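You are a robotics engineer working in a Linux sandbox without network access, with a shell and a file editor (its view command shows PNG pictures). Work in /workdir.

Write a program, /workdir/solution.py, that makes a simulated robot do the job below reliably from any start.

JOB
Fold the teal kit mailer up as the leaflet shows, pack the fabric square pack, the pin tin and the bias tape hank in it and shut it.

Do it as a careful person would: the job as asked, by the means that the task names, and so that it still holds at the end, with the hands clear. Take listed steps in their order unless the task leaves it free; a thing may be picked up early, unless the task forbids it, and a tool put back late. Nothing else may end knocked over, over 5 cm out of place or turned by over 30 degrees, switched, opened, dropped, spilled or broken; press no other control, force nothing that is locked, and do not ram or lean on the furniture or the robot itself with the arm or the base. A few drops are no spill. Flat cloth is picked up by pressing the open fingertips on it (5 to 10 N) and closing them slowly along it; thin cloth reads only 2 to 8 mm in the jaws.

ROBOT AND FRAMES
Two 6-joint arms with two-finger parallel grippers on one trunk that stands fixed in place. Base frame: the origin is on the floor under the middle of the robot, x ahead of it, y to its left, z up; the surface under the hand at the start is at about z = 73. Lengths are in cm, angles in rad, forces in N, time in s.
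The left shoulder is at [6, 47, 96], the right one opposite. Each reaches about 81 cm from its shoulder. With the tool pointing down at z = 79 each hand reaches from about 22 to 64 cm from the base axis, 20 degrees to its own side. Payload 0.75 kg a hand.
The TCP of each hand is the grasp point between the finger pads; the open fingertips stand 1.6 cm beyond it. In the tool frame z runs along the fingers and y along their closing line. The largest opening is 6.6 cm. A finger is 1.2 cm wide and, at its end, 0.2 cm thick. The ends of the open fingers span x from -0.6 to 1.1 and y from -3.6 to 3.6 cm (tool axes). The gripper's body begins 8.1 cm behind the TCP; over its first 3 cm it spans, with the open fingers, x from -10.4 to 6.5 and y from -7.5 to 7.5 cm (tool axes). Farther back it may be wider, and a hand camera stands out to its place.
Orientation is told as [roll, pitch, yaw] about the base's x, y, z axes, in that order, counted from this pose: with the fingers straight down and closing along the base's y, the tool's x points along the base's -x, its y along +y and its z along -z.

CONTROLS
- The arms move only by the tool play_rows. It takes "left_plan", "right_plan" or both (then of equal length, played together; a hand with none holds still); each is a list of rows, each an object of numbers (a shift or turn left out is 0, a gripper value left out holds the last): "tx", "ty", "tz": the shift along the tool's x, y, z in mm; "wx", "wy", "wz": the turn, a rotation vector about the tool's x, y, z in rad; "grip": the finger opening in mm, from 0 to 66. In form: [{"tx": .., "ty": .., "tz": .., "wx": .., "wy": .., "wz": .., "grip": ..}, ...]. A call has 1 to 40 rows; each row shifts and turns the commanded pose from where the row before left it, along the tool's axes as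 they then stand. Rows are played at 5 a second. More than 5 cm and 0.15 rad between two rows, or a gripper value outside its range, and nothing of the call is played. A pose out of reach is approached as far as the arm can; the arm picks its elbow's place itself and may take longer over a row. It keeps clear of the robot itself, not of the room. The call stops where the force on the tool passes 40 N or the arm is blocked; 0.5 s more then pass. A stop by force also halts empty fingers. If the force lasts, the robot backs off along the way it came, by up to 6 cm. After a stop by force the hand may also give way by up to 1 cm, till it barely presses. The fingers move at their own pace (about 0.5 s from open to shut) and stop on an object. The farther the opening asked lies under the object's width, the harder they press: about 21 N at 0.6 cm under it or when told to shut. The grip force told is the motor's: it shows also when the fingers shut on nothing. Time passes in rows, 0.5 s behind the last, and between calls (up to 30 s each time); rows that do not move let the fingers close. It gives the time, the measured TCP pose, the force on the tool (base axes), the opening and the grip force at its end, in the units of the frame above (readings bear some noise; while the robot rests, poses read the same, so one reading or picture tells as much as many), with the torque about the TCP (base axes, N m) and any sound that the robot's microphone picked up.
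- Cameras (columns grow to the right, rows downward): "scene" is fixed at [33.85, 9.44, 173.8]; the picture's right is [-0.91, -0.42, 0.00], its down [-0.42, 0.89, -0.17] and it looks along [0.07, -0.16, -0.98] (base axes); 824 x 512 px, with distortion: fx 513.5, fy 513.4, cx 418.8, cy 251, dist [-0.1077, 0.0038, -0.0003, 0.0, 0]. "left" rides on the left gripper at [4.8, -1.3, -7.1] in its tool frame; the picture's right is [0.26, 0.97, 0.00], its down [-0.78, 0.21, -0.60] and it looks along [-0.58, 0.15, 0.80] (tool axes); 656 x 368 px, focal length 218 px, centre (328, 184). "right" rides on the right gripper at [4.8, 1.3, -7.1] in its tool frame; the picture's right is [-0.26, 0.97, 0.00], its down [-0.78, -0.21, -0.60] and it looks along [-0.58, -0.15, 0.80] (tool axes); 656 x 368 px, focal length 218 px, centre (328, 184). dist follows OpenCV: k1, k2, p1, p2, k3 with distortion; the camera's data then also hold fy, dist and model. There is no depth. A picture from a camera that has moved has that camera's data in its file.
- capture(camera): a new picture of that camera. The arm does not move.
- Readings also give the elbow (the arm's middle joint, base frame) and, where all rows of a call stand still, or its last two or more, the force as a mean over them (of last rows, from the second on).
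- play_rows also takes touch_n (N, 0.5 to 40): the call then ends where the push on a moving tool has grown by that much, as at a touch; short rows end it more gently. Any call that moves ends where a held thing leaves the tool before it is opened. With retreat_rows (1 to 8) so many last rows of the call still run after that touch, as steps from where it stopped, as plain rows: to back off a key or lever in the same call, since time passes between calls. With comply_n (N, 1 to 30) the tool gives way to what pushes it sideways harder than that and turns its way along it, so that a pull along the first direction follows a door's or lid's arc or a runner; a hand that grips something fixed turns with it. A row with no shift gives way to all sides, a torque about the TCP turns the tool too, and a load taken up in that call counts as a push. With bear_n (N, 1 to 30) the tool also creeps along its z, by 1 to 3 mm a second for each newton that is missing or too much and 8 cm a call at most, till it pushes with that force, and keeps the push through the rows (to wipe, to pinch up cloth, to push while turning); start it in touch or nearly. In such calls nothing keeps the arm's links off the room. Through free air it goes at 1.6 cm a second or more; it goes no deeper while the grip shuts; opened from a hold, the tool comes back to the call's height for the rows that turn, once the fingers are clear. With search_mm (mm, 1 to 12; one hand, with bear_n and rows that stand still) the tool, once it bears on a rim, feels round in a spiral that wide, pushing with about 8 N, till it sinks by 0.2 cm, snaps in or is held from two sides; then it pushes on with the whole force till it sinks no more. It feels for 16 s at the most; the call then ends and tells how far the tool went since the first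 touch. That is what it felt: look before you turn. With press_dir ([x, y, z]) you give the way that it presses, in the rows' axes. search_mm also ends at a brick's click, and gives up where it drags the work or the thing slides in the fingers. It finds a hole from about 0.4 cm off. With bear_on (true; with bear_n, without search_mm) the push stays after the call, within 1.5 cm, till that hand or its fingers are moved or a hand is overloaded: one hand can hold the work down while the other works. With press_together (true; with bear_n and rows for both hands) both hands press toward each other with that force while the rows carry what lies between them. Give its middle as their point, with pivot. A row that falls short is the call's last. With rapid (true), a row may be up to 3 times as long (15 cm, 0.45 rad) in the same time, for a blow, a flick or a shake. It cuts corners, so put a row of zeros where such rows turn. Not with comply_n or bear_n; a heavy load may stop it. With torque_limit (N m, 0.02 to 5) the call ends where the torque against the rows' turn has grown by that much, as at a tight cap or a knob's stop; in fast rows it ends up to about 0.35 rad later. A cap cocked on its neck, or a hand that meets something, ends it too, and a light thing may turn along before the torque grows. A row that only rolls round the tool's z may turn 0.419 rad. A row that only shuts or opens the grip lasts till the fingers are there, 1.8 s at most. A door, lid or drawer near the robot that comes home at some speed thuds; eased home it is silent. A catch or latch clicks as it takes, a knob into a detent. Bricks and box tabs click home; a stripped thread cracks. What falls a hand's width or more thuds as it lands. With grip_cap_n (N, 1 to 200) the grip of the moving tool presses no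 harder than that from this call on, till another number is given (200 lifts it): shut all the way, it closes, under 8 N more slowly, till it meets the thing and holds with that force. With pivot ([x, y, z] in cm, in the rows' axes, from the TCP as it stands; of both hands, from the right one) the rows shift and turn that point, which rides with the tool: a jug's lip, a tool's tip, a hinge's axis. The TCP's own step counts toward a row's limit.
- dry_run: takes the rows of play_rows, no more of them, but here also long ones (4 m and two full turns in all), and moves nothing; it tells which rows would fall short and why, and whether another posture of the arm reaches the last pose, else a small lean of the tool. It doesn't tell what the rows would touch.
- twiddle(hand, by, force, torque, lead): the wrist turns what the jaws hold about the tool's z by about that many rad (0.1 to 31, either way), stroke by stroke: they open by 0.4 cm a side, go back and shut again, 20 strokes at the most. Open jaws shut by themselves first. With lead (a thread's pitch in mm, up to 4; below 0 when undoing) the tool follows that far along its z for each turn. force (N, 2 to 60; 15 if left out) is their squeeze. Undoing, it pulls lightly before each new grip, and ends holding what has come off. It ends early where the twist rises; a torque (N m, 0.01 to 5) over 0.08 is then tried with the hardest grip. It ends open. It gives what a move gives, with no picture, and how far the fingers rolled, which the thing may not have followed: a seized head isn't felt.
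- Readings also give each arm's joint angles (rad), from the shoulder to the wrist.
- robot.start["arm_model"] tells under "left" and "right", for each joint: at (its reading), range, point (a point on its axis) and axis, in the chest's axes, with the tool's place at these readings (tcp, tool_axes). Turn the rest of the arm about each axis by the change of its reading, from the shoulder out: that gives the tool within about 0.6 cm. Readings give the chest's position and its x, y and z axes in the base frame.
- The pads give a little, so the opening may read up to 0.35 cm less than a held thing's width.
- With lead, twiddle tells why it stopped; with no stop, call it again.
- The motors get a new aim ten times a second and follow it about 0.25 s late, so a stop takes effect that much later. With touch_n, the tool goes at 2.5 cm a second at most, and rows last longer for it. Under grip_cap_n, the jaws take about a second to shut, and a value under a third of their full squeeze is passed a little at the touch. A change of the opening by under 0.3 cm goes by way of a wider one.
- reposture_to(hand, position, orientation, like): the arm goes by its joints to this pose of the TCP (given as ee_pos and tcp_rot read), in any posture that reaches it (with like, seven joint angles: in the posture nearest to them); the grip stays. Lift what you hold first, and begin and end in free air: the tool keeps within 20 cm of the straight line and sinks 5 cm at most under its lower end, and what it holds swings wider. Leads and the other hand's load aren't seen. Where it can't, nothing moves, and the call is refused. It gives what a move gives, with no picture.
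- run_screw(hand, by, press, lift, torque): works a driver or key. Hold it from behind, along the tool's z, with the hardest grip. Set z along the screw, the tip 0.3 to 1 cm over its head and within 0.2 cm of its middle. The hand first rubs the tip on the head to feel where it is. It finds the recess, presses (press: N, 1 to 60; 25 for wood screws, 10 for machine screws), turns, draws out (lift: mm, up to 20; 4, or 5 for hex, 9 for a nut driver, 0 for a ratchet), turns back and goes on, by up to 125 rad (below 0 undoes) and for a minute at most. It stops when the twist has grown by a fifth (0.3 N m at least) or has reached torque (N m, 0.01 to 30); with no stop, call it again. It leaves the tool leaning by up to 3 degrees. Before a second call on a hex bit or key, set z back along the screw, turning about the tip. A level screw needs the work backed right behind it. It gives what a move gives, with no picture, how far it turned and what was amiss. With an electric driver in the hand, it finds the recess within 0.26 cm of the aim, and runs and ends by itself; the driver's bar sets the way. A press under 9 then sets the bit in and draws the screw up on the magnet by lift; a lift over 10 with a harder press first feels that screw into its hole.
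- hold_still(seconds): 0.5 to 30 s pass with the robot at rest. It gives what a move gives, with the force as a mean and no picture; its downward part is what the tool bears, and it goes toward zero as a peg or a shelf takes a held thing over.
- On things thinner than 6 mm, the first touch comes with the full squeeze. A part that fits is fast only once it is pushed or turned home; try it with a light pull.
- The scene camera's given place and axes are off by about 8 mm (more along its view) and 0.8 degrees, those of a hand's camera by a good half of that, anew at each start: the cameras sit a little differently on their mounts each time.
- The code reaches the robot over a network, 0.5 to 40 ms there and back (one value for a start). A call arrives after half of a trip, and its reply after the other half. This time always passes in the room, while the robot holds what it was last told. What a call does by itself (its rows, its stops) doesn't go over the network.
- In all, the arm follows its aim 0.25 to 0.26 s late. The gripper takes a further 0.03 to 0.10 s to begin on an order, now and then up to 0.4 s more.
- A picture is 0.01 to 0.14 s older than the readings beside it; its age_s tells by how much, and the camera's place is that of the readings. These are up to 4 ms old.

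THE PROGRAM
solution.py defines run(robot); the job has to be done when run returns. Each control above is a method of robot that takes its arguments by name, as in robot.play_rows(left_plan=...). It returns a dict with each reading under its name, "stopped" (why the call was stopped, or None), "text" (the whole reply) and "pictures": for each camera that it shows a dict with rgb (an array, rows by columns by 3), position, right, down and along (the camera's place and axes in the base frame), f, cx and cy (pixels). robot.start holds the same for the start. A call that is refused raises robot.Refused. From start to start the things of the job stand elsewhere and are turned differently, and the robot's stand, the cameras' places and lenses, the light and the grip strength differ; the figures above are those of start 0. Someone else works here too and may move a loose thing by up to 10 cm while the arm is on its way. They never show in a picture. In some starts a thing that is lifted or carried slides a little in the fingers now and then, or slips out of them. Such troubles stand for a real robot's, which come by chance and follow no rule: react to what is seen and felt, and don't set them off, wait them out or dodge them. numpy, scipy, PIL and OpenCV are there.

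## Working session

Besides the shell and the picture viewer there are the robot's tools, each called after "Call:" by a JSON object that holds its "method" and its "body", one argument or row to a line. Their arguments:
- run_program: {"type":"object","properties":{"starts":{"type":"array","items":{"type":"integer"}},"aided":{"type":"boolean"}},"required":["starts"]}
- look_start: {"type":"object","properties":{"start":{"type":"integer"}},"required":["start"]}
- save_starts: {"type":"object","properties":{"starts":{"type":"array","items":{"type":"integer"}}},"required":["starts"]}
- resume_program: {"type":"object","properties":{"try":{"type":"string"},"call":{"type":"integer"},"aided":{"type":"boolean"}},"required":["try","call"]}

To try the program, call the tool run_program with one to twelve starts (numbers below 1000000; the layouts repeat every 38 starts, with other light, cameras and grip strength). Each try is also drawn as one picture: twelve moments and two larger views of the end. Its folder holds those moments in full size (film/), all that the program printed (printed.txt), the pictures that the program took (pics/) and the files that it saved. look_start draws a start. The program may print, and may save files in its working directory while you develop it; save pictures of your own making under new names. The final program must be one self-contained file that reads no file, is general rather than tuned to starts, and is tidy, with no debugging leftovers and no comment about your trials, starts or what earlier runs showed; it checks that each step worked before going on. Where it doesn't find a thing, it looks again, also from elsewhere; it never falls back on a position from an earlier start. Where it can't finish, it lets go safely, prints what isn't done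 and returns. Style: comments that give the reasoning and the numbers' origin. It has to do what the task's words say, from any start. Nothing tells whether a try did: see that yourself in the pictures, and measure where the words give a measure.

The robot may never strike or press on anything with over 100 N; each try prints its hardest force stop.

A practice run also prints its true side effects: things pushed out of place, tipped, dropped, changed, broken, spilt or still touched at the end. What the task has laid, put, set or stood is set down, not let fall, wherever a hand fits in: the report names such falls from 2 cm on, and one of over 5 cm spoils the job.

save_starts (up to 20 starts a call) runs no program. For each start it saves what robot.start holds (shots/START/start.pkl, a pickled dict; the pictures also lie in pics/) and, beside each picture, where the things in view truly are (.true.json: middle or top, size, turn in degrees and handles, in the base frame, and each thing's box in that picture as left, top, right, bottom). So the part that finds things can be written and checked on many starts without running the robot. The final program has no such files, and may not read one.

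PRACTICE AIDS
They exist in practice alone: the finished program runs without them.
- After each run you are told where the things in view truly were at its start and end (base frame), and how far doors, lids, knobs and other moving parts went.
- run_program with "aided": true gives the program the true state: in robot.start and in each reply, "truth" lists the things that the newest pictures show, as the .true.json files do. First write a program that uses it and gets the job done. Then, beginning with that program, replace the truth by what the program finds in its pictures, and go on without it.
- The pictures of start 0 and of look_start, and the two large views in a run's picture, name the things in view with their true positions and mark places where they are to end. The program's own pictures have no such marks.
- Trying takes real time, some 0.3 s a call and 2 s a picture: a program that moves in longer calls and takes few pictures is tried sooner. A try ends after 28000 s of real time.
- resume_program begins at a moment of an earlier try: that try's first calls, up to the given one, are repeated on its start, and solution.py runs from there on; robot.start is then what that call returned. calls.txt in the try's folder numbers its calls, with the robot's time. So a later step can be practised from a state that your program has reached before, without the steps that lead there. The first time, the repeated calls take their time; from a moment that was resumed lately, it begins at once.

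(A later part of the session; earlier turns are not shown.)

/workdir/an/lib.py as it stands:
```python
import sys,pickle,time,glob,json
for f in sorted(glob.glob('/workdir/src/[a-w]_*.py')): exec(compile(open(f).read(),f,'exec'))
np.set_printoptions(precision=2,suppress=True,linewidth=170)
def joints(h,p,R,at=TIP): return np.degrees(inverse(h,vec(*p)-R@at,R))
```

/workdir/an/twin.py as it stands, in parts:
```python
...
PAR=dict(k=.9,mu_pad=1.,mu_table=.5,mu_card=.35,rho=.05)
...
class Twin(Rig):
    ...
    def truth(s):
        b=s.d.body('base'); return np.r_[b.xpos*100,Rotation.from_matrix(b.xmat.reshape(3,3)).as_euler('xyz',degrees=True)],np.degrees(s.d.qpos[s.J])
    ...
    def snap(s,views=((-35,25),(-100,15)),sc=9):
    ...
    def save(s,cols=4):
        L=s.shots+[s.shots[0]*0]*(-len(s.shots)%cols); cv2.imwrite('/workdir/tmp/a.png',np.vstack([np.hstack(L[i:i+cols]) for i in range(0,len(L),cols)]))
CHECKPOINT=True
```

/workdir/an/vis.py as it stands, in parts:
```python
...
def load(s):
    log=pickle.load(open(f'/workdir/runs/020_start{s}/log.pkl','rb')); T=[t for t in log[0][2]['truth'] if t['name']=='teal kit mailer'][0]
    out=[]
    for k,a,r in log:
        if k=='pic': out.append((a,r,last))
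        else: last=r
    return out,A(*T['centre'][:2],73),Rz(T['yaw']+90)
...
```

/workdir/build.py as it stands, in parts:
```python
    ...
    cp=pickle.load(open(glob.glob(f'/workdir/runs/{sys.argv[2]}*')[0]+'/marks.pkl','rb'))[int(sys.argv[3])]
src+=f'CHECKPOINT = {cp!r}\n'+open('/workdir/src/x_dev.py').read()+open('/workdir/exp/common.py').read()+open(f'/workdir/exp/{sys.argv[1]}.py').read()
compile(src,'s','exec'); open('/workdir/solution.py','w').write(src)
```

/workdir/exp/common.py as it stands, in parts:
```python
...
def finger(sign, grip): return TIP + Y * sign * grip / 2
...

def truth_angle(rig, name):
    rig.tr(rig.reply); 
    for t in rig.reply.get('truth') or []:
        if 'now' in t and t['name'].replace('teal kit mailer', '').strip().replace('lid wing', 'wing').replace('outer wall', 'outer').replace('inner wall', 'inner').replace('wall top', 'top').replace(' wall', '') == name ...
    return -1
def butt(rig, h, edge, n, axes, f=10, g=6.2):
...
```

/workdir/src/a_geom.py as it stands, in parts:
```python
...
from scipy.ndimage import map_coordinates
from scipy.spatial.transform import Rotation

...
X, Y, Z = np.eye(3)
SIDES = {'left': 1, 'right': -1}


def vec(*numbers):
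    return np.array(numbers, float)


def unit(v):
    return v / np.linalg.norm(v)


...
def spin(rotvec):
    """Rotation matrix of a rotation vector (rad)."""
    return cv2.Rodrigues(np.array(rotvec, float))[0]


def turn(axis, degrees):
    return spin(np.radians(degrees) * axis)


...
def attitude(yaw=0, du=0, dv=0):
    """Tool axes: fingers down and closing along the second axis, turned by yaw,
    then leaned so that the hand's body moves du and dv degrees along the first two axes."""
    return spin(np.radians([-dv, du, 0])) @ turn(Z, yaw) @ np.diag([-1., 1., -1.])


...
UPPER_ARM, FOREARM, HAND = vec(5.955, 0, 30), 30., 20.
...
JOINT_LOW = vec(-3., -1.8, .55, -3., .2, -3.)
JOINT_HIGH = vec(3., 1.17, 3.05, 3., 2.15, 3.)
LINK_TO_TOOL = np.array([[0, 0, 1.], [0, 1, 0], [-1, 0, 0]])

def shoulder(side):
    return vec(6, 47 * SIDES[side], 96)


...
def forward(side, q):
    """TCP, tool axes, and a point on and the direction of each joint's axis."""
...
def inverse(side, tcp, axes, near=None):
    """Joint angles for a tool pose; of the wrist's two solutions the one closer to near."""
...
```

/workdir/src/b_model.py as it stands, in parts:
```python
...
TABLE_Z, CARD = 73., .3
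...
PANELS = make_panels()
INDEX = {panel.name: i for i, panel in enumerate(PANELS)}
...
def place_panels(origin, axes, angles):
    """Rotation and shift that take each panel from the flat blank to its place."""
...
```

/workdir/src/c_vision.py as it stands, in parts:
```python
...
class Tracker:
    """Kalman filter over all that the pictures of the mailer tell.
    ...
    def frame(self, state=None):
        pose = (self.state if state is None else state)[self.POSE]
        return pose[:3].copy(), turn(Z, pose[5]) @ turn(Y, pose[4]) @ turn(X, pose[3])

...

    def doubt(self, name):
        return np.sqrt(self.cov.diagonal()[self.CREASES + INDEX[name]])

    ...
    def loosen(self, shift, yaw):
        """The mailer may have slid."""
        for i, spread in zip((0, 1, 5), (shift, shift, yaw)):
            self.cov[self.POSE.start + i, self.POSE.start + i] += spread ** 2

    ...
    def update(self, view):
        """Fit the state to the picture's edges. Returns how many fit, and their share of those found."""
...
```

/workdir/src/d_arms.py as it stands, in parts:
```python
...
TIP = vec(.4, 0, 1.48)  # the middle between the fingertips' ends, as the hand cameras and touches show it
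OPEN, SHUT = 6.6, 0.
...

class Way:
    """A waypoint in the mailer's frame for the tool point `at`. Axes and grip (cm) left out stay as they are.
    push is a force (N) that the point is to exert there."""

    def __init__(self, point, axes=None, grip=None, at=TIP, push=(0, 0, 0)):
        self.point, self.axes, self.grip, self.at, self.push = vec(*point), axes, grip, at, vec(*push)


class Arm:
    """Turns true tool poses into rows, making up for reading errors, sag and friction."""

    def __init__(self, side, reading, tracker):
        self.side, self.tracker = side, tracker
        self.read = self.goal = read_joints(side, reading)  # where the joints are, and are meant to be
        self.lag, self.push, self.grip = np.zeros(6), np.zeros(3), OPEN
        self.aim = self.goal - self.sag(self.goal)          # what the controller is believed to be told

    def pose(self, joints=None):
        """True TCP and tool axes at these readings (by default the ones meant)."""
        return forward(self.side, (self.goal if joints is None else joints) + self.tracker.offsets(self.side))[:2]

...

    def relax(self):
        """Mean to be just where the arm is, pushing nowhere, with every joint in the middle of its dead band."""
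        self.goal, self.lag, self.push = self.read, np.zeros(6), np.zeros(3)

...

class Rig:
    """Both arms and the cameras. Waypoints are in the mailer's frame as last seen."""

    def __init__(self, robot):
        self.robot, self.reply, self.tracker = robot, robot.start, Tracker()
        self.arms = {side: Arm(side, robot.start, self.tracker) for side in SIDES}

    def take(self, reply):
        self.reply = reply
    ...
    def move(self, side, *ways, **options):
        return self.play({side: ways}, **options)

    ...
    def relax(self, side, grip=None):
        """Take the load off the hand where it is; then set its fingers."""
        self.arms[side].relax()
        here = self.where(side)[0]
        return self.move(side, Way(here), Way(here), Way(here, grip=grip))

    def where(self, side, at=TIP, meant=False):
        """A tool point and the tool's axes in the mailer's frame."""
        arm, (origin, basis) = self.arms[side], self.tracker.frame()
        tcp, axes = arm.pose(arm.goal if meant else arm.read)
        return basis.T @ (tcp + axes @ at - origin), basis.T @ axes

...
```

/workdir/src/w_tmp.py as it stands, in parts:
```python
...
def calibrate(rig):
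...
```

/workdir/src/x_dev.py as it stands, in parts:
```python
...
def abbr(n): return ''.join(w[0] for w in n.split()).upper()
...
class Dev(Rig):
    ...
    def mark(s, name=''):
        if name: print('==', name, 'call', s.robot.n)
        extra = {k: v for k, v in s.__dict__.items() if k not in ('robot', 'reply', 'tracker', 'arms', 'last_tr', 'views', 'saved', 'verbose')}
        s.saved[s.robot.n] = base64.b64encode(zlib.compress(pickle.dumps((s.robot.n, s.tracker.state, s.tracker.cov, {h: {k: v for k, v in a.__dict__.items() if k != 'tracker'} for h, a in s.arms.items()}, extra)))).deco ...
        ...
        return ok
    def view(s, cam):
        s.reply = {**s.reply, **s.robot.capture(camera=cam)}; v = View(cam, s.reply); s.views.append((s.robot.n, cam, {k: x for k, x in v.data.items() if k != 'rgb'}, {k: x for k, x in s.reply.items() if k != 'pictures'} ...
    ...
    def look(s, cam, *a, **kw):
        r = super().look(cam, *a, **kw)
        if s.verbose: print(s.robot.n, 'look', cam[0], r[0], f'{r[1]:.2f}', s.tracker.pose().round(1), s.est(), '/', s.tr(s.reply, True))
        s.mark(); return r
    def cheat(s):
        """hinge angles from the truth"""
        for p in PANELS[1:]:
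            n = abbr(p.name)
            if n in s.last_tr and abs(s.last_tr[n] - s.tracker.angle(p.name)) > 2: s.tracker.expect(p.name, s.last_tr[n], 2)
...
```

View /workdir/tmp/a.png

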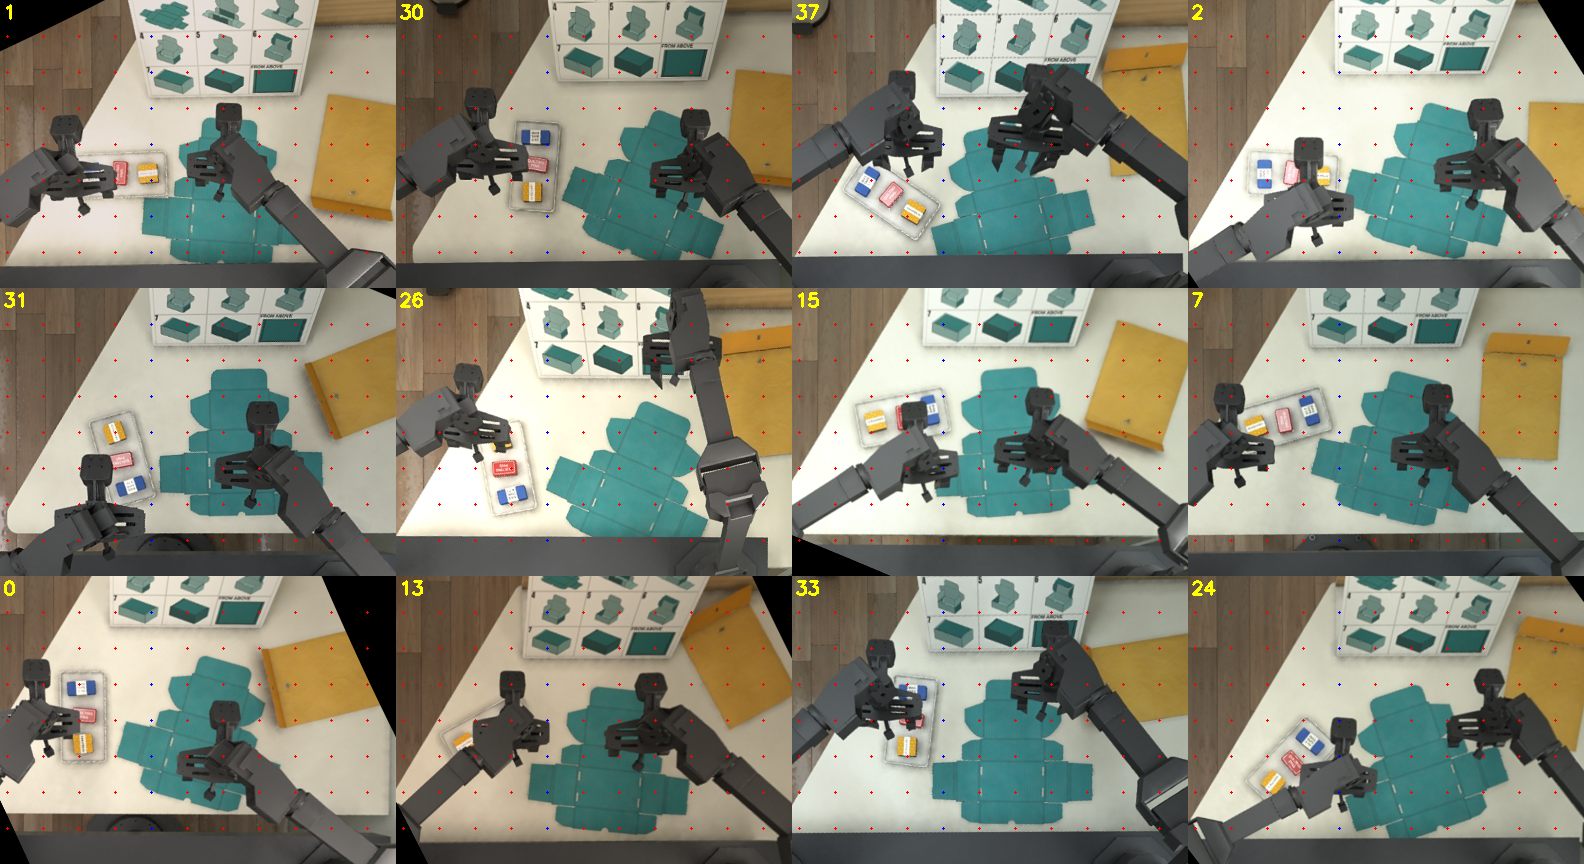

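```bash
cd /workdir/an; sed -n 1,60p twin.py | cut -c1-220; cat tw.py; python -c "
import scipy,numpy,cv2;print(scipy.__version__,numpy.__version__,cv2.__version__)
import json;print(json.load(open('../start0/pics/000_right.json')))"
```

```text
"""rough physics twin: floating compliant hands + creased card. Units: m inside, cm outside."""
from lib import *
import mujoco, itertools
from scipy.spatial import ConvexHull
def boxv(x,y,z): return np.array(list(itertools.product(x,y,z)),float)
def finger(s): return np.array([(x,s*y,z) for z,xs,t in ((1.48,(-.1,.9),.18),(-5,(-2.4,3.),2.8),(-7.3,(-2.2,2.6),2.9)) for x in xs for y in (0,t)])
def hand_parts(s): return {'rail':boxv((-2.7,3.1),(-7.5,7.5),(-10.5,-7.3)),'cam':boxv((3,6.3),(-s*.2,-s*2.3),(-9.4,-7.1)),'mount':boxv((-11,-6),(-2.6,2.6),(-14,-9.6)),'stalk':boxv((-6,-2),(-1.7,1.7),(-13.7,-11)),'motor':
def fmt(v): return ' '.join(f'{k:.5f}' for k in np.ravel(v))
PAR=dict(k=.9,mu_pad=1.,mu_table=.5,mu_card=.35,rho=.05)
def solid(p):
    c=p.corners.copy(); kids=[q for q in PANELS if q.parent==p.name]
    for i,v in enumerate(p.corners):
        if p.on_crease(v): c[i]+=p.outward*.05
        for q in kids:
            if abs((v-q.hinge)@q.outward)<.01: c[i]-=q.outward*.05
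    return np.vstack([c+Z*.14,c-Z*.14])
def build(pose):
    A_=[];G={}
    def mesh(n,v,extra): A_.append(f'<mesh name="{n}" vertex="{fmt(v/100)}"/>'); G[n]=v; return f'<geom name="{n}" type="mesh" mesh="{n}" {extra}/>'
    def body(p,org):
        n=p.name; o=p.hinge if p.parent else vec(0,0,0); area=ConvexHull(p.corners[:,:2]).volume
        s=f'<body name="{n}" pos="{fmt((o-org)/100)}">' if p.parent else f'<body name="{n}" pos="{fmt(vec(pose[0],pose[1],73)/100)}" euler="0 0 {pose[2]}"><freejoint/>'
        if p.parent:
            on=[c@p.axis for c in p.corners if p.on_crease(c)]; k=PAR['k']*(max(on)-min(on))/100
            s+=f'<joint name="{n}" axis="{fmt(p.axis)}" range="0 180" stiffness="{k}" damping="{k*.03}" armature="{2e-5}" solreflimit=".004 1" solimplimit=".99 .999 .001"/>'
        s+=mesh(n,solid(p)-o,f'mass="{area*PAR["rho"]/1000+.001}" friction="{PAR["mu_card"]}"')
        return s+''.join(body(q,o) for q in PANELS if q.parent==n)+'</body>'
    W=body(PANELS[0],vec(0,0,0))
    for h,s in SIDES.items():
        W+=f'<body name="{h}" pos="0 {s} 2" gravcomp="1"><freejoint name="{h}"/><inertial pos="0 0 0" mass="1" diaginertia=".01 .01 .01"/>'
        for n,v in hand_parts(s).items(): W+=mesh(h+':'+n,v,'friction=".5" priority="2"')
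        for f in (1,-1): W+=f'<body gravcomp="1"><inertial pos="0 0 0" mass=".1" diaginertia="1e-4 1e-4 1e-4"/><joint name="{h}{f}" type="slide" axis="0 {f} 0" range="0 .034" damping="100"/>'+mesh(f'{h}:finger{f}',finger
        W+='</body>'
    ex=''.join(f'<exclude body1="{h} outer" body2="{h} inner"/>' for h in SIDES)
    xml=f'''<mujoco><option timestep=".001" cone="elliptic" impratio="10" integrator="implicitfast" noslip_iterations="2"/><default><geom solref=".003 1" solimp=".98 .999 .0005"/></default><asset>{''.join(A_)}</asset><wo
    <geom name="table" type="plane" size="2 2 .1" pos="0 0 .7301" friction="{PAR['mu_table']}" priority="1"/>{mesh('plate',boxv((0,18),(-60,60),(79,83)),'').replace('type="mesh" mesh="plate"','type="box" size=".09 .6 .02
    <equality>{''.join(f'<joint joint1="{h}1" joint2="{h}-1" solref=".003 1" solimp=".99 .999 .001"/>' for h in SIDES)}</equality></mujoco>'''
    return mujoco.MjModel.from_xml_string(xml),G
def abbr(n): return ''.join(w[0] for w in n.split()).upper()
class FakeRobot:
    def __init__(s,rig): s.rig=rig
    def hold_still(s,seconds): s.rig.creep(seconds); return s.rig.reply
class Twin(Rig):
    verbose=True
    def __init__(s,pose,angles={}):
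        s.m,s.G=build(pose); s.d=mujoco.MjData(s.m); s.tracker=Tracker(); s.robot=FakeRobot(s); s.shots=[]; s.n=0; s.last={}; s.worst={}; s.latched=set()
        s.J=[s.m.joint(p.name).qposadr[0] for p in PANELS[1:]]; s.reply={'text':'','stopped':None}
        for h,k in SIDES.items():
            q=inverse(h,vec(30,35*k,96),attitude()); s.reply[h+'_joint angles']=np.insert(q*([-1,1,1,-1,1,-1] if k>0 else 1),2,0)
        s.arms={h:Arm(h,s.reply,s.tracker) for h in SIDES}; s.tgt={h:(*a.pose(),OPEN,np.zeros(3)) for h,a in s.arms.items()}
        for h,a in s.arms.items():
            p,R=a.pose(); s.d.joint(h).qpos[:]=[*p/100,*Rotation.from_matrix(R).as_quat(scalar_first=True)]
            for f in (1,-1): s.d.joint(f'{h}{f}').qpos[0]=.033
        for n,a in angles.items(): s.m.qpos_spring[s.J[INDEX[n]-1]]=s.d.qpos[s.J[INDEX[n]-1]]=np.radians(a)
        s.touch=set(); s.step(s.tgt,.3); s.look('scene')
    def creep(s,sec):
        s.step(s.tgt,.5); q=s.d.qpos[s.J]; el=q-s.m.qpos_spring[s.J]; s.m.qpos_spring[s.J]+=np.where(el>.3,el*.16*(1-np.exp(-sec/6)),0)
    def latch(s,side):
        s.latched.add(side)
        for n in ('outer','top','inner'):
from twin import *
import sys
exec(open('../exp/common.py').read()); exec(open(f'../exp/{sys.argv[1]}.py').read())
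t0=time.time(); rig=Twin(eval(sys.argv[2]) if len(sys.argv)>2 else (33,-14,0),eval(sys.argv[3]) if len(sys.argv)>3 else {})
try: experiment(rig)
finally: rig.snap(); rig.save(); print('%.0f s'%(time.time()-t0))
1.16.1 2.3.5 4.12.0
{'position': [29.37, -7.71, 106.49], 'right': [0.251, 0.9678, -0.0191], 'down': [0.7849, -0.1919, 0.5892], 'along': [0.5665, -0.1629, -0.8077], 'f': 217.9, 'cx': 328.0, 'cy': 184.0, 'age_s': 0.045}
```

```bash
cd /workdir/an; sed -n 7p twin.py | cut -c200-; sed -n 60,129p twin.py | cut -c1-260; python -c "
import json;print(json.load(open('../start0/pics/000_left.json')))"
```

```text
(-13.7,-11)),'motor':boxv((-3,3),(-3,3),(-23,-10.5))}
        for n in ('outer','top','inner'):
            j=s.m.joint(f'{side} {n}'); j.range[:]=np.radians([89.5,90.5])
    def step(s,new,T):
        n=int(T/.002); old=s.tgt; m,d=s.m,s.d; tw={h:rotvec_of(old[h][1].T@new[h][1]) for h in SIDES}
        for i in range(1,n+1):
            a=i/n
            for h in SIDES:
                b=d.body(h); R=b.xmat.reshape(3,3); j=d.joint(h); p=old[h][0]+a*(new[h][0]-old[h][0]); Rt=old[h][1]@spin(a*tw[h]); E=Rt@R.T
                push=old[h][3]+a*(new[h][3]-old[h][3]); F=1000*(p/100-j.qpos[:3])-70*j.qvel[:3]+push
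                b.xfrc_applied[:]=[*F,*(20*vec(E[2,1]-E[1,2],E[0,2]-E[2,0],E[1,0]-E[0,1])-1.2*R@j.qvel[3:]+np.cross(R@TIP/100,push))]
                for f in (1,-1): k=d.joint(f'{h}{f}'); k.qfrc_applied[0]=np.clip(7000*(new[h][2]/200-k.qpos[0]-.003*(new[h][2]<.01)),-21,21)*(.35 if abs(k.qvel[0])>.07 else 1)
            mujoco.mj_step(m,d,2)
            if i%5==0:
                q=d.qpos[s.J]; sp=m.qpos_spring[s.J]; m.qpos_spring[s.J]=np.minimum(np.maximum(sp,.6*q-.175),q+.5)
        for c in d.contact:
            n1,n2=sorted((m.geom(c.geom1).name,m.geom(c.geom2).name),key=lambda x:':' not in x)
            if ':' in n1 and not(n1[:5]==n2[:5] and ':' in n2): s.touch.add(f"{n1[0]}.{n1.split(':')[1].replace('finger','f').rstrip('-1')}>{abbr(n2) if n2 in INDEX else n2}")
            elif 'plate' in (n1,n2): s.touch.add('CARD>plate')
        s.tgt=new
    def play(s,paths,step=3.,free=False,frame=None,**o):
        frame=frame or s.tracker.frame(); st={h:s.arms[h].expand(w,frame,step) for h,w in paths.items()}; s.touch=set(); W={}
        for k in range(max(map(len,st.values()))):
            new=dict(s.tgt)
            for h,t in st.items():
                new[h]=t[min(k,len(t)-1)]; a=s.arms[h]; a.row(*new[h]); q=a.goal; p,R=new[h][:2]
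                pts=np.vstack([*hand_parts(SIDES[h]).values(),[TIP]])@R.T+p; pl=np.hypot(np.maximum(pts[:,0]-18,0),np.maximum(pts[:,2]-83,0)).min()
                w=W.setdefault(h,[9,99,99]); mg=np.minimum(q-JOINT_LOW,JOINT_HIGH-q)
                if mg.min()<w[0]: w[0]=mg.min(); s.worst[h]=mg.argmin()
                w[1]=min(w[1],np.degrees(q[4])); w[2]=min(w[2],pl)
            s.step(new,.15)
        s.step(s.tgt,.15); s.n+=1; note=''
        for h,a in s.arms.items():
            b=s.d.body(h); a.read=inverse(h,b.xpos*100,b.xmat.reshape(3,3),a.goal); s.reply[h+'_grip_width']=s.d.joint(h+'1').qpos[0]*200; s.reply[h+'_ft_force']=-b.xfrc_applied[:3]
        for h,w in W.items():
            if w[0]<.03: note+=f' {h[0]}:LIMIT j{s.worst[h]} {np.degrees(w[0]):.0f}'
            if w[1]<12: note+=f' {h[0]}:PITCH {w[1]:.0f}'
            if w[2]<2.5: note+=f' {h[0]}:PLATE {w[2]:.1f}'
        if s.verbose or note:
            f=lambda v,n=1:','.join(f'{k:.{n}f}' for k in v)
            print(s.n,*[f"{h[0]} {f(s.where(h,w[-1].at)[0])} F {f(s.tracker.frame()[1].T@s.reply[h+'_ft_force'],0)}" for h,w in paths.items()],s.tr(),*sorted(s.touch),note)
        return True
    def truth(s):
        b=s.d.body('base'); return np.r_[b.xpos*100,Rotation.from_matrix(b.xmat.reshape(3,3)).as_euler('xyz',degrees=True)],np.degrees(s.d.qpos[s.J])
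    def tr(s):
        b,a=s.truth(); o=''
        for p,x in zip(PANELS[1:],a):
            if abs(x-s.last.get(p.name,0))>2.5: o+=f'{abbr(p.name)}={x:.0f} '; s.last[p.name]=x
        if np.abs((b-s.last.get(0,0))*[1,1,1,.15,.15,.15]).max()>.2: o+=f'|{b[0]:.1f} {b[1]:.1f} {b[2]-73:.1f} y{b[5]:.0f} t{np.hypot(b[3],b[4]):.0f}| '; s.last[0]=b
        return o
    def look(s,cam=None,*a,**k):
        b,a=s.truth(); b[2:5]=73,0,0; s.tracker.state[Tracker.POSE]=b; s.tracker.state[Tracker.CREASES+1:]=a; return 100,1.
    def mark(s,name=''):
        if name: print('==',name)
    def cheat(s): s.look()
    def snap(s,views=((-35,25),(-100,15)),sc=9):
        ims=[]; c=s.truth()[0][:3]+vec(0,0,7)
        for az,el in views:
            e=vec(cosd(az)*cosd(el),sind(az)*cosd(el),sind(el)); r=unit(np.cross(Z,e)); up=np.cross(e,r); H,Wd=300,400; im=np.full((H,Wd,3),235,np.uint8); zb=np.full((H,Wd),-1e9); yy,xx=np.indices((H,Wd))
            for n,v in s.G.items():
                if n=='plate': continue
                b=s.d.body(s.m.geom(n).bodyid[0]); P=v@b.xmat.reshape(3,3).T+b.xpos*100-c; Q=np.stack([Wd/2+P@r*sc,H/2-P@up*sc,P@e*sc],1); hull=ConvexHull(Q)
                col=vec(170,170,40) if n in INDEX else vec(90,90,200) if n[0]=='r' else vec(200,120,90)
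                for t,eq in zip(hull.simplices,hull.equations):
                    if eq[2]<.01: continue
                    mk=np.zeros((H,Wd),np.uint8); cv2.fillConvexPoly(mk,Q[t,:2].round().astype(np.int32),1); i=np.nonzero(mk); z=np.clip(-(eq[0]*xx[i]+eq[1]*yy[i]+eq[3])/eq[2],Q[t,2].min(),Q[t,2].max()); ok=z>zb[i]; i=(i[0][ok],i[1][ok]); zb[i]=z[ok]; im[i]=co
            cv2.putText(im,str(s.n),(3,14),0,.5,(0,0,0)); ims.append(im)
        s.shots+=ims
    def save(s,cols=4):
        L=s.shots+[s.shots[0]*0]*(-len(s.shots)%cols); cv2.imwrite('/workdir/tmp/a.png',np.vstack([np.hstack(L[i:i+cols]) for i in range(0,len(L),cols)]))
CHECKPOINT=True
{'position': [37.93, 23.31, 103.48], 'right': [-0.2524, 0.9675, 0.017], 'down': [0.7881, 0.1954, 0.5839], 'along': [0.5615, 0.1608, -0.8117], 'f': 217.9, 'cx': 328.0, 'cy': 184.0, 'age_s': 0.023}
```

```bash
cd /workdir; cat > src/e_plan.py <<'E'
# ---------------------------------------------------------------- keeping clear

def hand_spheres(side, grip):
    """The hand as spheres in its tool frame: x, y, z, radius, the room that each is to keep, and its finger.
    The sizes are those of the gripper's outline in the pictures."""
    spheres = []
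    for sign in (1, -1):
        for depth in (.5, 1.5, 2.6, 4, 5.6, 7.5):
            radius, half_width = .1 + .2 * min(depth, 6.5), .5 + .34 * min(depth, 6.5)
            spheres += [(TIP[0] + k * (half_width - radius), sign * (grip / 2 + radius), TIP[2] - depth,
                         radius, .3, sign) for k in (-1, 0, 1)]
    spheres += [(x, y, -8.9, 1.8, 1.2, 0) for x in (-1.2, 1.6) for y in (-6, -3, 0, 3, 6)]  # the fingers' rail
    spheres += [(4.7, -1.3 * SIDES[side], -8.2, 2, 1, 0),                                     # the camera
                (-8.5, 0, -11.8, 3.3, 1, 0), (-4.5, 0, -12.3, 1.9, 1, 0)]                    # the empty mount
    spheres += [(0, 0, z, 3.4, 1, 0) for z in (-13, -17, -21)]                               # the wrist
    return np.array(spheres)


def arm_spheres(side, tcp, axes, grip):
    """The hand's and the forearm's spheres in the base frame, and the joint angles."""
    joints = inverse(side, tcp, axes)
    elbow, wrist = forward(side, joints)[2][2:4]
    hand = hand_spheres(side, grip)
    hand[:, :3] = tcp + hand[:, :3] @ axes.T
    return np.vstack([hand, [(*(wrist + k * (elbow - wrist)), 3.5, 1, 0) for k in (.2, .4, .6)]]), joints


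class Block:
    """An upright box that the hands and the mailer keep clear of."""

    def __init__(self, middle, half, yaw=0.):
        self.middle, self.half, self.axes = vec(*middle), vec(*half), turn(Z, yaw)

    def distance(self, points):
        beyond = np.abs((points - self.middle) @ self.axes) - self.half
        return np.linalg.norm(np.maximum(beyond, 0), axis=-1) + np.minimum(beyond.max(-1), 0)


PLATE = Block((0, 0, 81), (18, 60, 2))  # the board that carries the arms
RIM_NORMALS = np.array([np.resize(p.normals, (10, 3)) for p in PANELS])
RIM_OFFSETS = np.array([np.resize((p.corners * p.normals).sum(1), 10) for p in PANELS])


def panel_distances(placed, points):
    """From each panel to each point."""
    flat = (points - placed[1][:, None]) @ placed[0]
    beyond = (flat @ RIM_NORMALS.transpose(0, 2, 1) - RIM_OFFSETS[:, None]).max(2)
    return np.hypot(np.maximum(beyond, 0), flat[..., 2] - CARD / 2) - CARD / 2


class Planner:
    """Turns the hand at each waypoint, and shifts the loose ones, till it is clear of everything and in reach."""

    def __init__(self, side, frame, angles, blocks, other=None):
        self.side, self.frame, self.angles, self.blocks, self.other = side, frame, angles, blocks, other

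    def misfit(self, way, placed, change):
        """By how much each sphere (cm) and each joint (0.1 rad) lacks room."""
        origin, basis = self.frame
        axes = basis @ spin(change[:3]) @ way.axes
        tcp = origin + basis @ (way.point + 10 * change[3:]) - axes @ way.at
        spheres, joints = arm_spheres(self.side, tcp, axes, way.grip)
        centres, (radius, room, finger) = spheres[:, :3], spheres[:, 3:].T
        distances = panel_distances(placed, centres)
        working = (finger != 0) & (finger * way.at[1] >= 0)
        distances[np.ix_([INDEX[name] for name in way.touching], working)] = np.inf
        nearest = np.min([distances.min(0), centres[:, 2] - TABLE_Z, *(b.distance(centres) for b in self.blocks)], 0)
        if self.other is not None:
            apart = np.linalg.norm(centres[:, None] - self.other[:, :3], axis=2) - self.other[:, 3] - 1
            nearest = np.minimum(nearest, apart.min(1))
        lack = (radius + room - nearest) * (way.loose or np.linalg.norm(centres - tcp - axes @ way.at, axis=1) > 1)
        stretch = np.linalg.norm(tcp - HAND * axes[:, 2] - shoulder(self.side)) - LONGEST_SPAN
        limits = 10 * (JOINT_RESERVE - np.minimum(joints - JOINT_LOW, JOINT_HIGH - joints))
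        return np.maximum(np.r_[lack, limits, stretch], 0)

    def refine(self, ways, rounds=12):
        """Damped Gauss-Newton over all waypoints. Returns the new ones and the worst lack that remains."""
        placed = [place_panels(*self.frame, with_folds(self.angles, way.folds)) for way in ways]
        count = len(ways)
        # Two penalties keep the change small and even: on itself and on its steps from one waypoint to the next.
        firmness = np.ravel([[30 / way.slack] * 3 + [1 if way.loose else 1e3] * 3 for way in ways])
        steps = np.kron(np.diff(np.eye(count), axis=0), np.diag([3.] * 3 + [1.] * 3))
        prior = np.diag(firmness ** 2) + steps.T @ steps

        def misfits(changes):
            return np.array([self.misfit(*k) for k in zip(ways, placed, changes.reshape(-1, 6))])

        changes, damping = np.zeros(6 * count), 3.
        lack = misfits(changes)
        for _ in range(rounds):
            normal, gradient = prior.copy(), prior @ changes
            for i in np.flatnonzero(lack.any(1)):
                part = slice(6 * i, 6 * i + (6 if ways[i].loose else 3))
                slopes = np.array([self.misfit(ways[i], placed[i], changes[6 * i:6 * i + 6] + nudge) - lack[i]
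                                   for nudge in .003 * np.eye(6)[:part.stop - part.start]]) / .003
                normal[part, part] += slopes @ slopes.T
                gradient[part] += slopes @ lack[i]
            for _ in range(4):
                tried = changes - np.linalg.solve(normal + damping * np.eye(len(normal)), gradient)
                tried_lack = misfits(tried)
                gain = (lack ** 2).sum() + changes @ prior @ changes - (tried_lack ** 2).sum() - tried @ prior @ tried
                damping *= .5 if gain > 0 else 5
                if gain > 0:
                    changes, lack = tried, tried_lack
                    break
            if gain < .003:
                break
        return [way.but(point=way.point + 10 * change[3:], axes=spin(change[:3]) @ way.axes)
                for way, change in zip(ways, changes.reshape(-1, 6))], lack


def with_folds(angles, folds):
    angles = angles.copy()
    for name, angle in folds.items():
        angles[INDEX[name]] = angle
    return angles


E
python - <<'E'
s=open('/workdir/src/d_arms.py').read()
a=s.index('class Way:'); b=s.index('class Arm:')
s=s[:a]+'''@dataclass
class Way:
    """A waypoint in the mailer's frame for the tool point `at`. Axes and grip (cm) left out stay as they are."""
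    point: tuple
    axes: np.ndarray = None
    grip: float = None
    at: tuple = tuple(TIP)
    push: tuple = (0, 0, 0)                    # the force (N) that the point is to exert there
    folds: dict = field(default_factory=dict)  # crease angles that will have changed by then
    touching: tuple = ()                       # panels that may lie against the working finger
    slack: float = 30.                         # by how many degrees the planner may readily turn the hand
    loose: bool = False                        # whether it may also shift the point

    def __post_init__(self):
        self.point, self.at, self.push = vec(*self.point), vec(*self.at), vec(*self.push)

    def but(self, **changes):
        return replace(self, **changes)


'''+s[b:]
open('/workdir/src/d_arms.py','w').write(s)
s=open('/workdir/src/a_geom.py').read()
s='from dataclasses import dataclass, field, replace\n\n'+s
s=s.replace('LINK_TO_TOOL =','JOINT_RESERVE, LONGEST_SPAN = .08, 59.3\nLINK_TO_TOOL =',1)
open('/workdir/src/a_geom.py','w').write(s)
E
cd an; python - <<'E'
from lib import *
for q2 in (.196,.45,.55,.63,.7):
    q=vec(0,.5,q2,0,1,0); P=forward('right',q)[2]; print(q2,np.linalg.norm(P[3]-P[0]))
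print(max(len(p.corners) for p in PANELS))
w=Way((0,0,3),attitude(),6.); P=Planner('right',(vec(33,-14,73),np.eye(3)),np.zeros(17),[PLATE]); pl=place_panels(*P.frame,P.angles)
t=time.time()
for i in range(300): P.misfit(w,pl,np.zeros(6))
print((time.time()-t)/300)
E
```

```text
0.196 60.58532366952579
0.45 60.09725446784372
0.55 59.63859749863368
0.63 59.16428789375095
0.7 58.671602515715435
10
0.000914012591044108
```

```bash
cd /workdir; python - <<'E'
s=open('src/e_plan.py').read()
s=s.replace("""    flat = (points - placed[1][:, None]) @ placed[0]
    beyond = (flat @ RIM_NORMALS.transpose(0, 2, 1) - RIM_OFFSETS[:, None]).max(2)
""","""    flat = (points - placed[1][:, None]) @ placed[0]
    beyond = (RIM_NORMALS @ flat.transpose(0, 2, 1) - RIM_OFFSETS[..., None]).max(1)
""")
s=s.replace("distances = panel_distances(placed, centres)\n","distances = np.min([panel_distances(state, centres) for state in placed], 0)\n")
s=s.replace("apart = np.linalg.norm(centres[:, None] - self.other[:, :3], axis=2) - self.other[:, 3] - 1","apart = cdist(centres, self.other[:, :3]) - self.other[:, 3] - 1")
s=s.replace("def refine(self, ways, rounds=12):","def refine(self, ways, sweep=(), rounds=12):")
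s=s.replace("""Returns the new ones and the worst lack that remains.\"\"\"
        placed = [place_panels(*self.frame, with_folds(self.angles, way.folds)) for way in ways]""","""Returns the new ones and the lack that remains.
        sweep lists more states of the creases that all of them must be clear of.\"\"\"
        swept = [place_panels(*self.frame, with_folds(self.angles, folds)) for folds in sweep]
        placed = [[place_panels(*self.frame, with_folds(self.angles, way.folds))] + swept for way in ways]""")
open('src/e_plan.py','w').write(s)
s=open('src/a_geom.py').read()
s=s.replace("from scipy.spatial.transform","from scipy.spatial.distance import cdist\nfrom scipy.spatial.transform")
open('src/a_geom.py','w').write(s)
# split the rig off, after the planner
s=open('src/d_arms.py').read(); a=s.index('class Rig:'); rig=s[a:]; open('src/d_arms.py','w').write(s[:a])
a=rig.index('    def relax(self'); b=rig.index('    def where(')
rig=rig[:a]+'''    def spheres(self, side, ways=None):
        """The room that an arm takes up now, or all along these waypoints."""
        if ways is None:
            return arm_spheres(side, *self.arms[side].pose(), self.arms[side].grip)[0]
        origin, basis = self.tracker.frame()
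        return np.vstack([arm_spheres(side, origin + basis @ (way.point - way.axes @ way.at), basis @ way.axes,
                                      way.grip)[0] for way in ways])

    def plan(self, side, ways, other=None, sweep=()):
        """These waypoints, made clear of the room, the mailer and the spheres of the other arm."""
        planner = Planner(side, self.tracker.frame(), self.tracker.angles(), self.blocks, other)
        ways, self.lack = planner.refine(ways, sweep)
        return ways

    def reach(self, side, way, *after):
        """Go to a waypoint through free air: up and back, over the walls, and down along the fingers."""
        arm, (start, axes) = self.arms[side], self.where(side, way.at, meant=True)
        first = inverse(side, *arm.pose())
        origin, basis = self.tracker.frame()
        last = inverse(side, origin + basis @ (way.point - way.axes @ way.at), basis @ way.axes)
        length = np.linalg.norm(way.point - start) + 6 * np.abs(last - first)[3:].max()
        corners = [start, start + min(length / 4, 6) * unit(Z - axes[:, 2]),
                   way.point + min(length / 4, 6) * unit(Z - way.axes[:, 2]), way.point]
        ways = []
        for share in np.linspace(0, 1, 4 + int(length / 3))[1:]:
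            # Turning the wrist's joints evenly keeps them clear of their limits and of a flip.
            turned = np.clip((share - .12) / .76, 0, 1)
            ways.append(Way([np.interp(share, (0, .2, .8, 1), k) for k in zip(*corners)],
                            basis.T @ forward(side, first + turned * (last - first))[1],
                            arm.grip if share < .3 else way.grip, way.at, loose=True))
        ends = [ways[0].but(point=start, axes=axes, loose=False, slack=.1), way.but(slack=.1)]
        ways = self.plan(side, [ends[0], *ways[:-1], ends[1]], self.spheres(OTHER[side]))
        return self.move(side, *ways[1:], *after, free=True)

'''+rig[b:]
rig=rig.replace("for side in SIDES}\n","for side in SIDES}\n        self.blocks, self.lack = [PLATE], None\n",1)
open('src/f_rig.py','w').write(rig)
s=open('src/a_geom.py').read().replace("SIDES = {'left': 1, 'right': -1}\n","SIDES = {'left': 1, 'right': -1}\nOTHER = {'left': 'right', 'right': 'left'}\n"); open('src/a_geom.py','w').write(s)
s=open('src/c_vision.py').read().replace("    def doubt(self","    def angles(self):\n        return self.state[self.CREASES:].copy()\n\n    def doubt(self"); open('src/c_vision.py','w').write(s)
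s=open('an/twin.py').read().replace('k=.9,','k=3.,').replace("s.tracker=Tracker();","s.tracker=Tracker(); s.blocks=[PLATE];").replace('range="0 180"','range="-30 185"').replace("np.minimum(np.maximum(sp,.6*q-.175),q+.5)","np.minimum(np.maximum(sp,.6*q-.15),q+.6)").replace("damping=\"{k*.03}\"","damping=\"{k*.01}\"")
s=s.replace("    def truth(s):","    def plan(s,*a,**k):\n        w=super().plan(*a,**k); report(s,w); return w\n    def truth(s):")
s=s.replace("CHECKPOINT=True","CHECKPOINT=True\ndef truth_angle(rig,name): return rig.truth()[1][INDEX[name]-1]")
open('an/twin.py','w').write(s)
s=open('src/x_dev.py').read()
s=s.replace("    def view(s, cam):","    def plan(s, *a, **k):\n        w = super().plan(*a, **k); report(s, w); return w\n    def view(s, cam):")
s=s.replace("'last_tr', 'views', 'saved', 'verbose')","'last_tr', 'views', 'saved', 'verbose', 'lack', 'blocks')")
s+='''def truth_angle(rig, name):
    for t in rig.reply.get('truth') or []:
        if 'now' in t and t['name'].replace('teal kit mailer', '').strip().replace('lid wing', 'wing').replace('outer wall', 'outer').replace('inner wall', 'inner').replace('wall top', 'top').replace(' wall', '') == name: return t['now']
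    return rig.last_tr.get(abbr(name), -1)
'''
open('src/x_dev.py','w').write(s)
open('exp/common.py','w').write('''
PARTS = ['f+'] * 18 + ['f-'] * 18 + ['rail'] * 10 + ['cam', 'mount', 'stalk'] + ['wrist'] * 3 + ['arm'] * 3 + ['j%d' % k for k in range(1, 7)] + ['span']
def report(rig, ways):
    L = rig.lack
    if L.max() > .6:
        o = {}
        for i, j in zip(*np.nonzero(L > .6)): o[PARTS[j]] = max(o.get(PARTS[j], (0,)), (L[i, j], i))
        print('   lack', *[f'{k}:{x:.1f}@{i}/{len(L)}' for k, (x, i) in o.items()])
''')
E
cat > src/g_fold.py <<'E'
# ---------------------------------------------------------------- folding

WALLS = {'back': 1, 'front': -1}
WIDE = 6.2  # an opening that leaves the fingers room to give either way


def finger(sign, grip):
    """The end of one finger's pad."""
    return TIP + Y * sign * grip / 2


def tip_drop(axes):
    """How far the lowest corner of a fingertip, 1.2 by 0.2 cm, lies under its middle."""
    return .55 * abs(axes[2, 0]) + .2 * abs(axes[2, 1])


def rest_after(peak):
    """Where a crease comes to rest after being bent to this angle, as measured on ears and walls."""
    return max(0., .6 * peak - 8.5)


def spot(rig, name, flat, folds={}):
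    """A point of a panel and the panel's axes in the mailer's frame, with some creases changed."""
    rotations, shifts = place_panels(np.zeros(3), np.eye(3), with_folds(rig.tracker.angles(), folds))
    return rotations[INDEX[name]] @ vec(*flat) + shifts[INDEX[name]], rotations[INDEX[name]]


def hold(rig, side, place, work, force=24):
    """Press the mailer down near this place, clear of all that the other hand's work sweeps."""
    way = Way((*place, CARD + .2), attitude(0, 0, 45 * SIDES[side]), SHUT, touching=('base',), slack=60)
    way, = rig.plan(side, [way], rig.spheres(OTHER[side], work[::2]), [way.folds for way in work[::2]])
    way = way.but(point=(*place, CARD + tip_drop(way.axes)))
    rig.reach(side, way.but(point=way.point + Z))
    rig.move(side, way, way.but(push=-force * Z), step=.5)


def let_go(rig, side):
    point, axes = rig.where(side, meant=True)
    rig.move(side, Way(point), Way(point + 2 * unit(Z - axes[:, 2])), step=1, free=True)


def butt(rig, side, way, inward):
    """Set a fingertip on the table and slide it against a cut edge. Returns where it has got to.
    It is kept pressed down, since a tip that rises by 0.15 cm rides over the edge."""
    edge = way.but(point=(*way.point[:2], tip_drop(way.axes) + .05))
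    before = edge.but(point=edge.point - .45 * inward)
    rig.reach(side, before.but(point=before.point + 2 * Z), before.but(point=before.point + .7 * Z))
    rig.move(side, before, before.but(push=-7 * Z), step=.4)
    edge.point[2] = rig.where(side, way.at)[0][2]
    hard = edge.but(push=18 * inward - 10 * Z)  # the table's friction takes half of it
    rig.move(side, edge.but(push=8 * inward - 8 * Z), hard, hard, step=.25)
    return rig.where(side, way.at)[0]


def ear_pry_ways(rig, side, wall):
    s, ear = SIDES[side], f'{side} {wall} ear'
    flat = vec(WALLS[wall] * 9, s * 14.13, CARD / 2)
    return [Way(spot(rig, ear, flat, {ear: angle})[0], attitude(0, 0, 52 * s), WIDE, finger(s, WIDE),
                spot(rig, ear, flat, {ear: angle})[1] @ (-9 * s * Y), {ear: angle}, (ear,), 12)
            for angle in range(0, 33, 4)]


def pry(rig, side, ways):
    """Lift a flat panel by the friction of a fingertip on its edge, so that it stays ajar."""
    inward = unit(ways[0].push)
    shift = butt(rig, side, ways[0].but(push=(0, 0, 0)), inward) - ways[0].point
    ways = [way.but(point=way.point + shift) for way in ways]
    rig.move(side, *ways)
    rig.move(side, ways[-1].but(point=ways[-1].point - 2 * inward, push=(0, 0, 0)), step=1)


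def wall_way(rig, side, wall, angle, across=7.8, below=0.):
    """The lower finger under a wall's end. Behind the back wall the hand rolls, to keep the lid between its fingers."""
    s, k, ear = SIDES[side], WALLS[wall], f'{side} {wall} ear'
    roll = np.interp(angle, (25, 85), (0, 90)) if wall == 'back' else 0
    axes = attitude(0, 0, 52 * s) @ turn(Z, s * roll)
    point, panel = spot(rig, wall, (k * 10.5, s * across, 0), {wall: angle})
    normal = axes.T @ panel[:, 2]
    point = point - (below + .55 * abs(normal[0]) + .2 * max(0, s * normal[1])) * panel[:, 2]
    point[2] = max(point[2], .3)
    return Way(point, axes, WIDE, finger(s, WIDE), folds={wall: angle}, touching=(wall, ear))


def wall_ways(rig, side, wall, peak):
    """In under the ear, round with the wall to the peak, back to its new rest and out again."""
    start, rest = rig.tracker.angle(wall), rest_after(peak)
    ways = []
    if start < 15:  # the tip stops at the ear's root till the wall has been lifted once
        ways += [wall_way(rig, side, wall, start, across) for across in (15.5, 13, 11, 9.3)]
        ways += [wall_way(rig, side, wall, angle, 9.3) for angle in (12, 24, 38, 24)]
        start = rest_after(38)
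        ways += [wall_way(rig, side, wall, start, across, .7) for across in (9.3, 7.8)]
    else:
        ways += [wall_way(rig, side, wall, start, across, 1) for across in (16, 13, 10, 7.8)]
    ways += [wall_way(rig, side, wall, angle) for angle in np.linspace(start, peak, 2 + int((peak - start) / 12))]
    ways += [wall_way(rig, side, wall, angle) for angle in np.linspace(peak, rest, 2 + int((peak - rest) / 15))[1:]]
    return ways + [wall_way(rig, side, wall, rest, across, 1) for across in (7.8, 11, 14, 17)]


E
cat > exp/e13.py <<'E'
def run_ways(rig, h, ways, n=4, step=1.):
    rig.reach(h, ways[0])
    for i in range(1, len(ways), n): rig.move(h, *ways[i:i + n], step=step)
def wall(rig, name, peak, place, h='right'):
    o = OTHER[h]; ear = f'{h} {name} ear'; rig.mark(name)
    work = rig.plan(h, wall_ways(rig, h, name, peak)); hold(rig, o, place, work)
    for k in range(4):
        if rig.tracker.angle(ear) > 6: break
        if hasattr(rig, 'm'):
            j = rig.J[INDEX[ear] - 1]; rig.m.qpos_spring[j] = rig.d.qpos[j] = .17
        else: pry(rig, h, rig.plan(h, ear_pry_ways(rig, h, name), rig.spheres(o)))
        rig.cheat(); rig.tracker.loosen(.3, 1); rig.look(h)
    run_ways(rig, h, rig.plan(h, wall_ways(rig, h, name, peak), rig.spheres(o)))
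    rig.cheat(); rig.tracker.loosen(.5, 3); rig.look('scene'); let_go(rig, o)
def experiment(rig):
    rig.verbose = False
    if not CHECKPOINT: calibrate(rig)
    rig.verbose = True
    wall(rig, 'back', 90, (0, 1))
    wall(rig, 'front', 145, (2, 1))
    wall(rig, 'back', 140, (-3.5, 7))
E
cd an; python tw.py e13 "(38.2,-12.3,-12)"
```

```text
== back
1 sTraceback (most recent call last):
  File "/workdir/an/tw.py", line 5, in <module>
    try: experiment(rig)
         ~~~~~~~~~~^^^^^
  File "<string>", line 19, in experiment
  File "<string>", line 6, in wall
  File "/workdir/an/twin.py", line 102, in plan
    w=super().plan(*a,**k); report(s,w); return w
                            ^^^^^^
NameError: name 'report' is not defined. Did you mean: 'repr'?
```

```bash
cd /workdir/an; cat > tw.py <<'E'
import sys
exec(open('twin.py').read())
exec(open('../exp/common.py').read()); exec(open(f'../exp/{sys.argv[1]}.py').read())
if len(sys.argv)>4: PAR.update(eval(sys.argv[4]))
t0=time.time(); rig=Twin(eval(sys.argv[2]) if len(sys.argv)>2 else (33,-14,0),eval(sys.argv[3]) if len(sys.argv)>3 else {})
try: experiment(rig)
finally: rig.snap(); rig.save(); print('%.0f s'%(time.time()-t0))
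E
python tw.py e13 "(38.2,-12.3,-12)"
```

```text
== back
   lack mount:2.9@0/1 stalk:1.3@0/1 j2:1.2@0/1
   lack j2:0.9@21/22
1 l -0.0,1.0,1.5 F 0,-0,-0 |38.2 -12.3 -0.0 y-12 t0|   l:LIMIT j1 -1
2 l -0.0,1.0,0.4 F -0,0,24  l.f>B  l:LIMIT j1 -2
3 r 10.5,-15.5,0.3 F -0,0,-0 RBE=10  l.f>B 
4 r 10.5,-9.5,0.7 F -0,-2,-2 B=3 RBE=38  l.f>B r.f>RBE 
5 r 10.6,-9.5,0.4 F 0,-2,-0 RBE=35  l.f>B r.f>RBE 
6 r 10.4,-8.5,2.5 F 6,-8,-2 B=28 RBE=31 |38.2 -12.0 -0.0 y-11 t0|  l.f>B r.f>RBE 
7 r 7.8,-8.8,4.4 F 10,-9,-5 B=55 L=-11 LW=-23 RBE=19 |37.6 -11.5 0.1 y-14 t0|  l.f>B l.mount>LW r.f>RBE r.f>RW 
8 r 9.3,-8.2,3.1 F 1,-4,-2 B=35 L=-2 LW=-0 |37.7 -11.2 -0.0 y-14 t0|  l.f>B l.mount>LW r.f>RBE r.f>RW 
9 r 10.0,-17.0,2.7 F -0,-0,-0 B=22 RBE=15  l.f>B r.f>RBE r.f>RW 
10 l 0.6,0.9,2.3 F 0,0,0 |38.0 -11.9 0.0 y-14 t0|  l.f>B  l:LIMIT j1 -2
== front
   lack cam:0.6@0/1 j2:0.8@0/1
   lack j2:0.6@4/5
11 l 2.0,1.0,1.5 F 0,-0,-0   l:LIMIT j1 1
12 l 2.0,1.0,0.5 F 0,-0,24  l.f>B  l:LIMIT j1 -0
13 r -10.5,-15.5,0.4 F -0,0,-0 RFE=10  l.f>B  r:PLATE 1.1
14 r -10.4,-9.5,0.7 F 1,-2,-2 F=3 RFE=39  l.f>B r.f>RFE  r:PLATE 1.1
15 r -10.6,-9.5,0.4 F -0,-2,-0 RFE=36  l.f>B r.f>RFE  r:PLATE 1.1
16 r -10.4,-8.6,2.5 F -6,-8,-2 F=30 RFE=43 |38.1 -11.6 -0.0 y-15 t0|  l.f>B r.f>RFE  r:PLATE 1.1
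17 r -7.5,-8.7,4.7 F -8,-9,-2 F=75 RFE=34  l.f>B r.f>RFE 
18 r -4.5,-9.0,4.8 F -16,-12,7 F=96 RFE=24 |38.9 -11.7 0.0 y-11 t0|  l.f>B r.f>RFE 
19 r -5.6,-9.0,4.8 F -6,-11,-2 F=82 RFE=27  l.f>B r.f>RFE 
20 r -8.3,-11.0,4.6 F -0,-0,0 F=53 RFE=20 |38.6 -11.4 -0.0 y-13 t0|  l.f>B r.f>RFE 
21 r -8.3,-17.0,4.6 F -0,-0,0 RFE=17  l.f>B  r:PLATE 2.4
22 l 1.1,1.4,2.4 F -0,0,0 |38.2 -11.8 -0.0 y-13 t0|  l.f>B  l:LIMIT j1 -0
== back
   lack f-:1.3@0/1 rail:2.7@0/1
23 l -3.5,7.0,1.6 F 0,-0,-0  
24 l -3.5,7.0,0.5 F -0,-0,24  l.f>B l.rail>LI 
25 r 10.7,-16.0,0.8 F -0,0,-0  l.f>B l.rail>LI  r:PLATE 2.4
26 r 10.4,-7.9,1.5 F 1,-1,-1 B=28 RBE=35  l.f>B l.rail>LI r.f>RBE 
27 r 8.0,-7.9,4.5 F 5,-2,-1 B=58 L=1 RBE=15 RW=6 |38.1 -11.8 0.3 y-13 t2|  l.f>B l.rail>LI r.f>B r.f>RBE r.f>RW 
28 r 4.6,-8.4,4.8 F 8,-6,1 B=89 RW=-0 |37.5 -11.7 -0.0 y-15 t0|  l.f>B l.rail>LI r.f>B r.f>RW 
29 r 4.6,-8.4,4.7 F 7,-5,0  l.f>B l.rail>LI r.f>B 
30 r 8.0,-7.9,4.5 F 0,-1,-1 B=58 RW=6  l.f>B l.rail>LI r.f>B r.f>RW 
31 r 8.0,-17.0,4.6 F -0,-0,-0 B=49 RW=-0  l.f>B l.rail>LI r.f>RBE r.f>RW 
32 l -2.8,8.1,2.3 F -0,0,0  l.f>B l.rail>LI 
49 s
```

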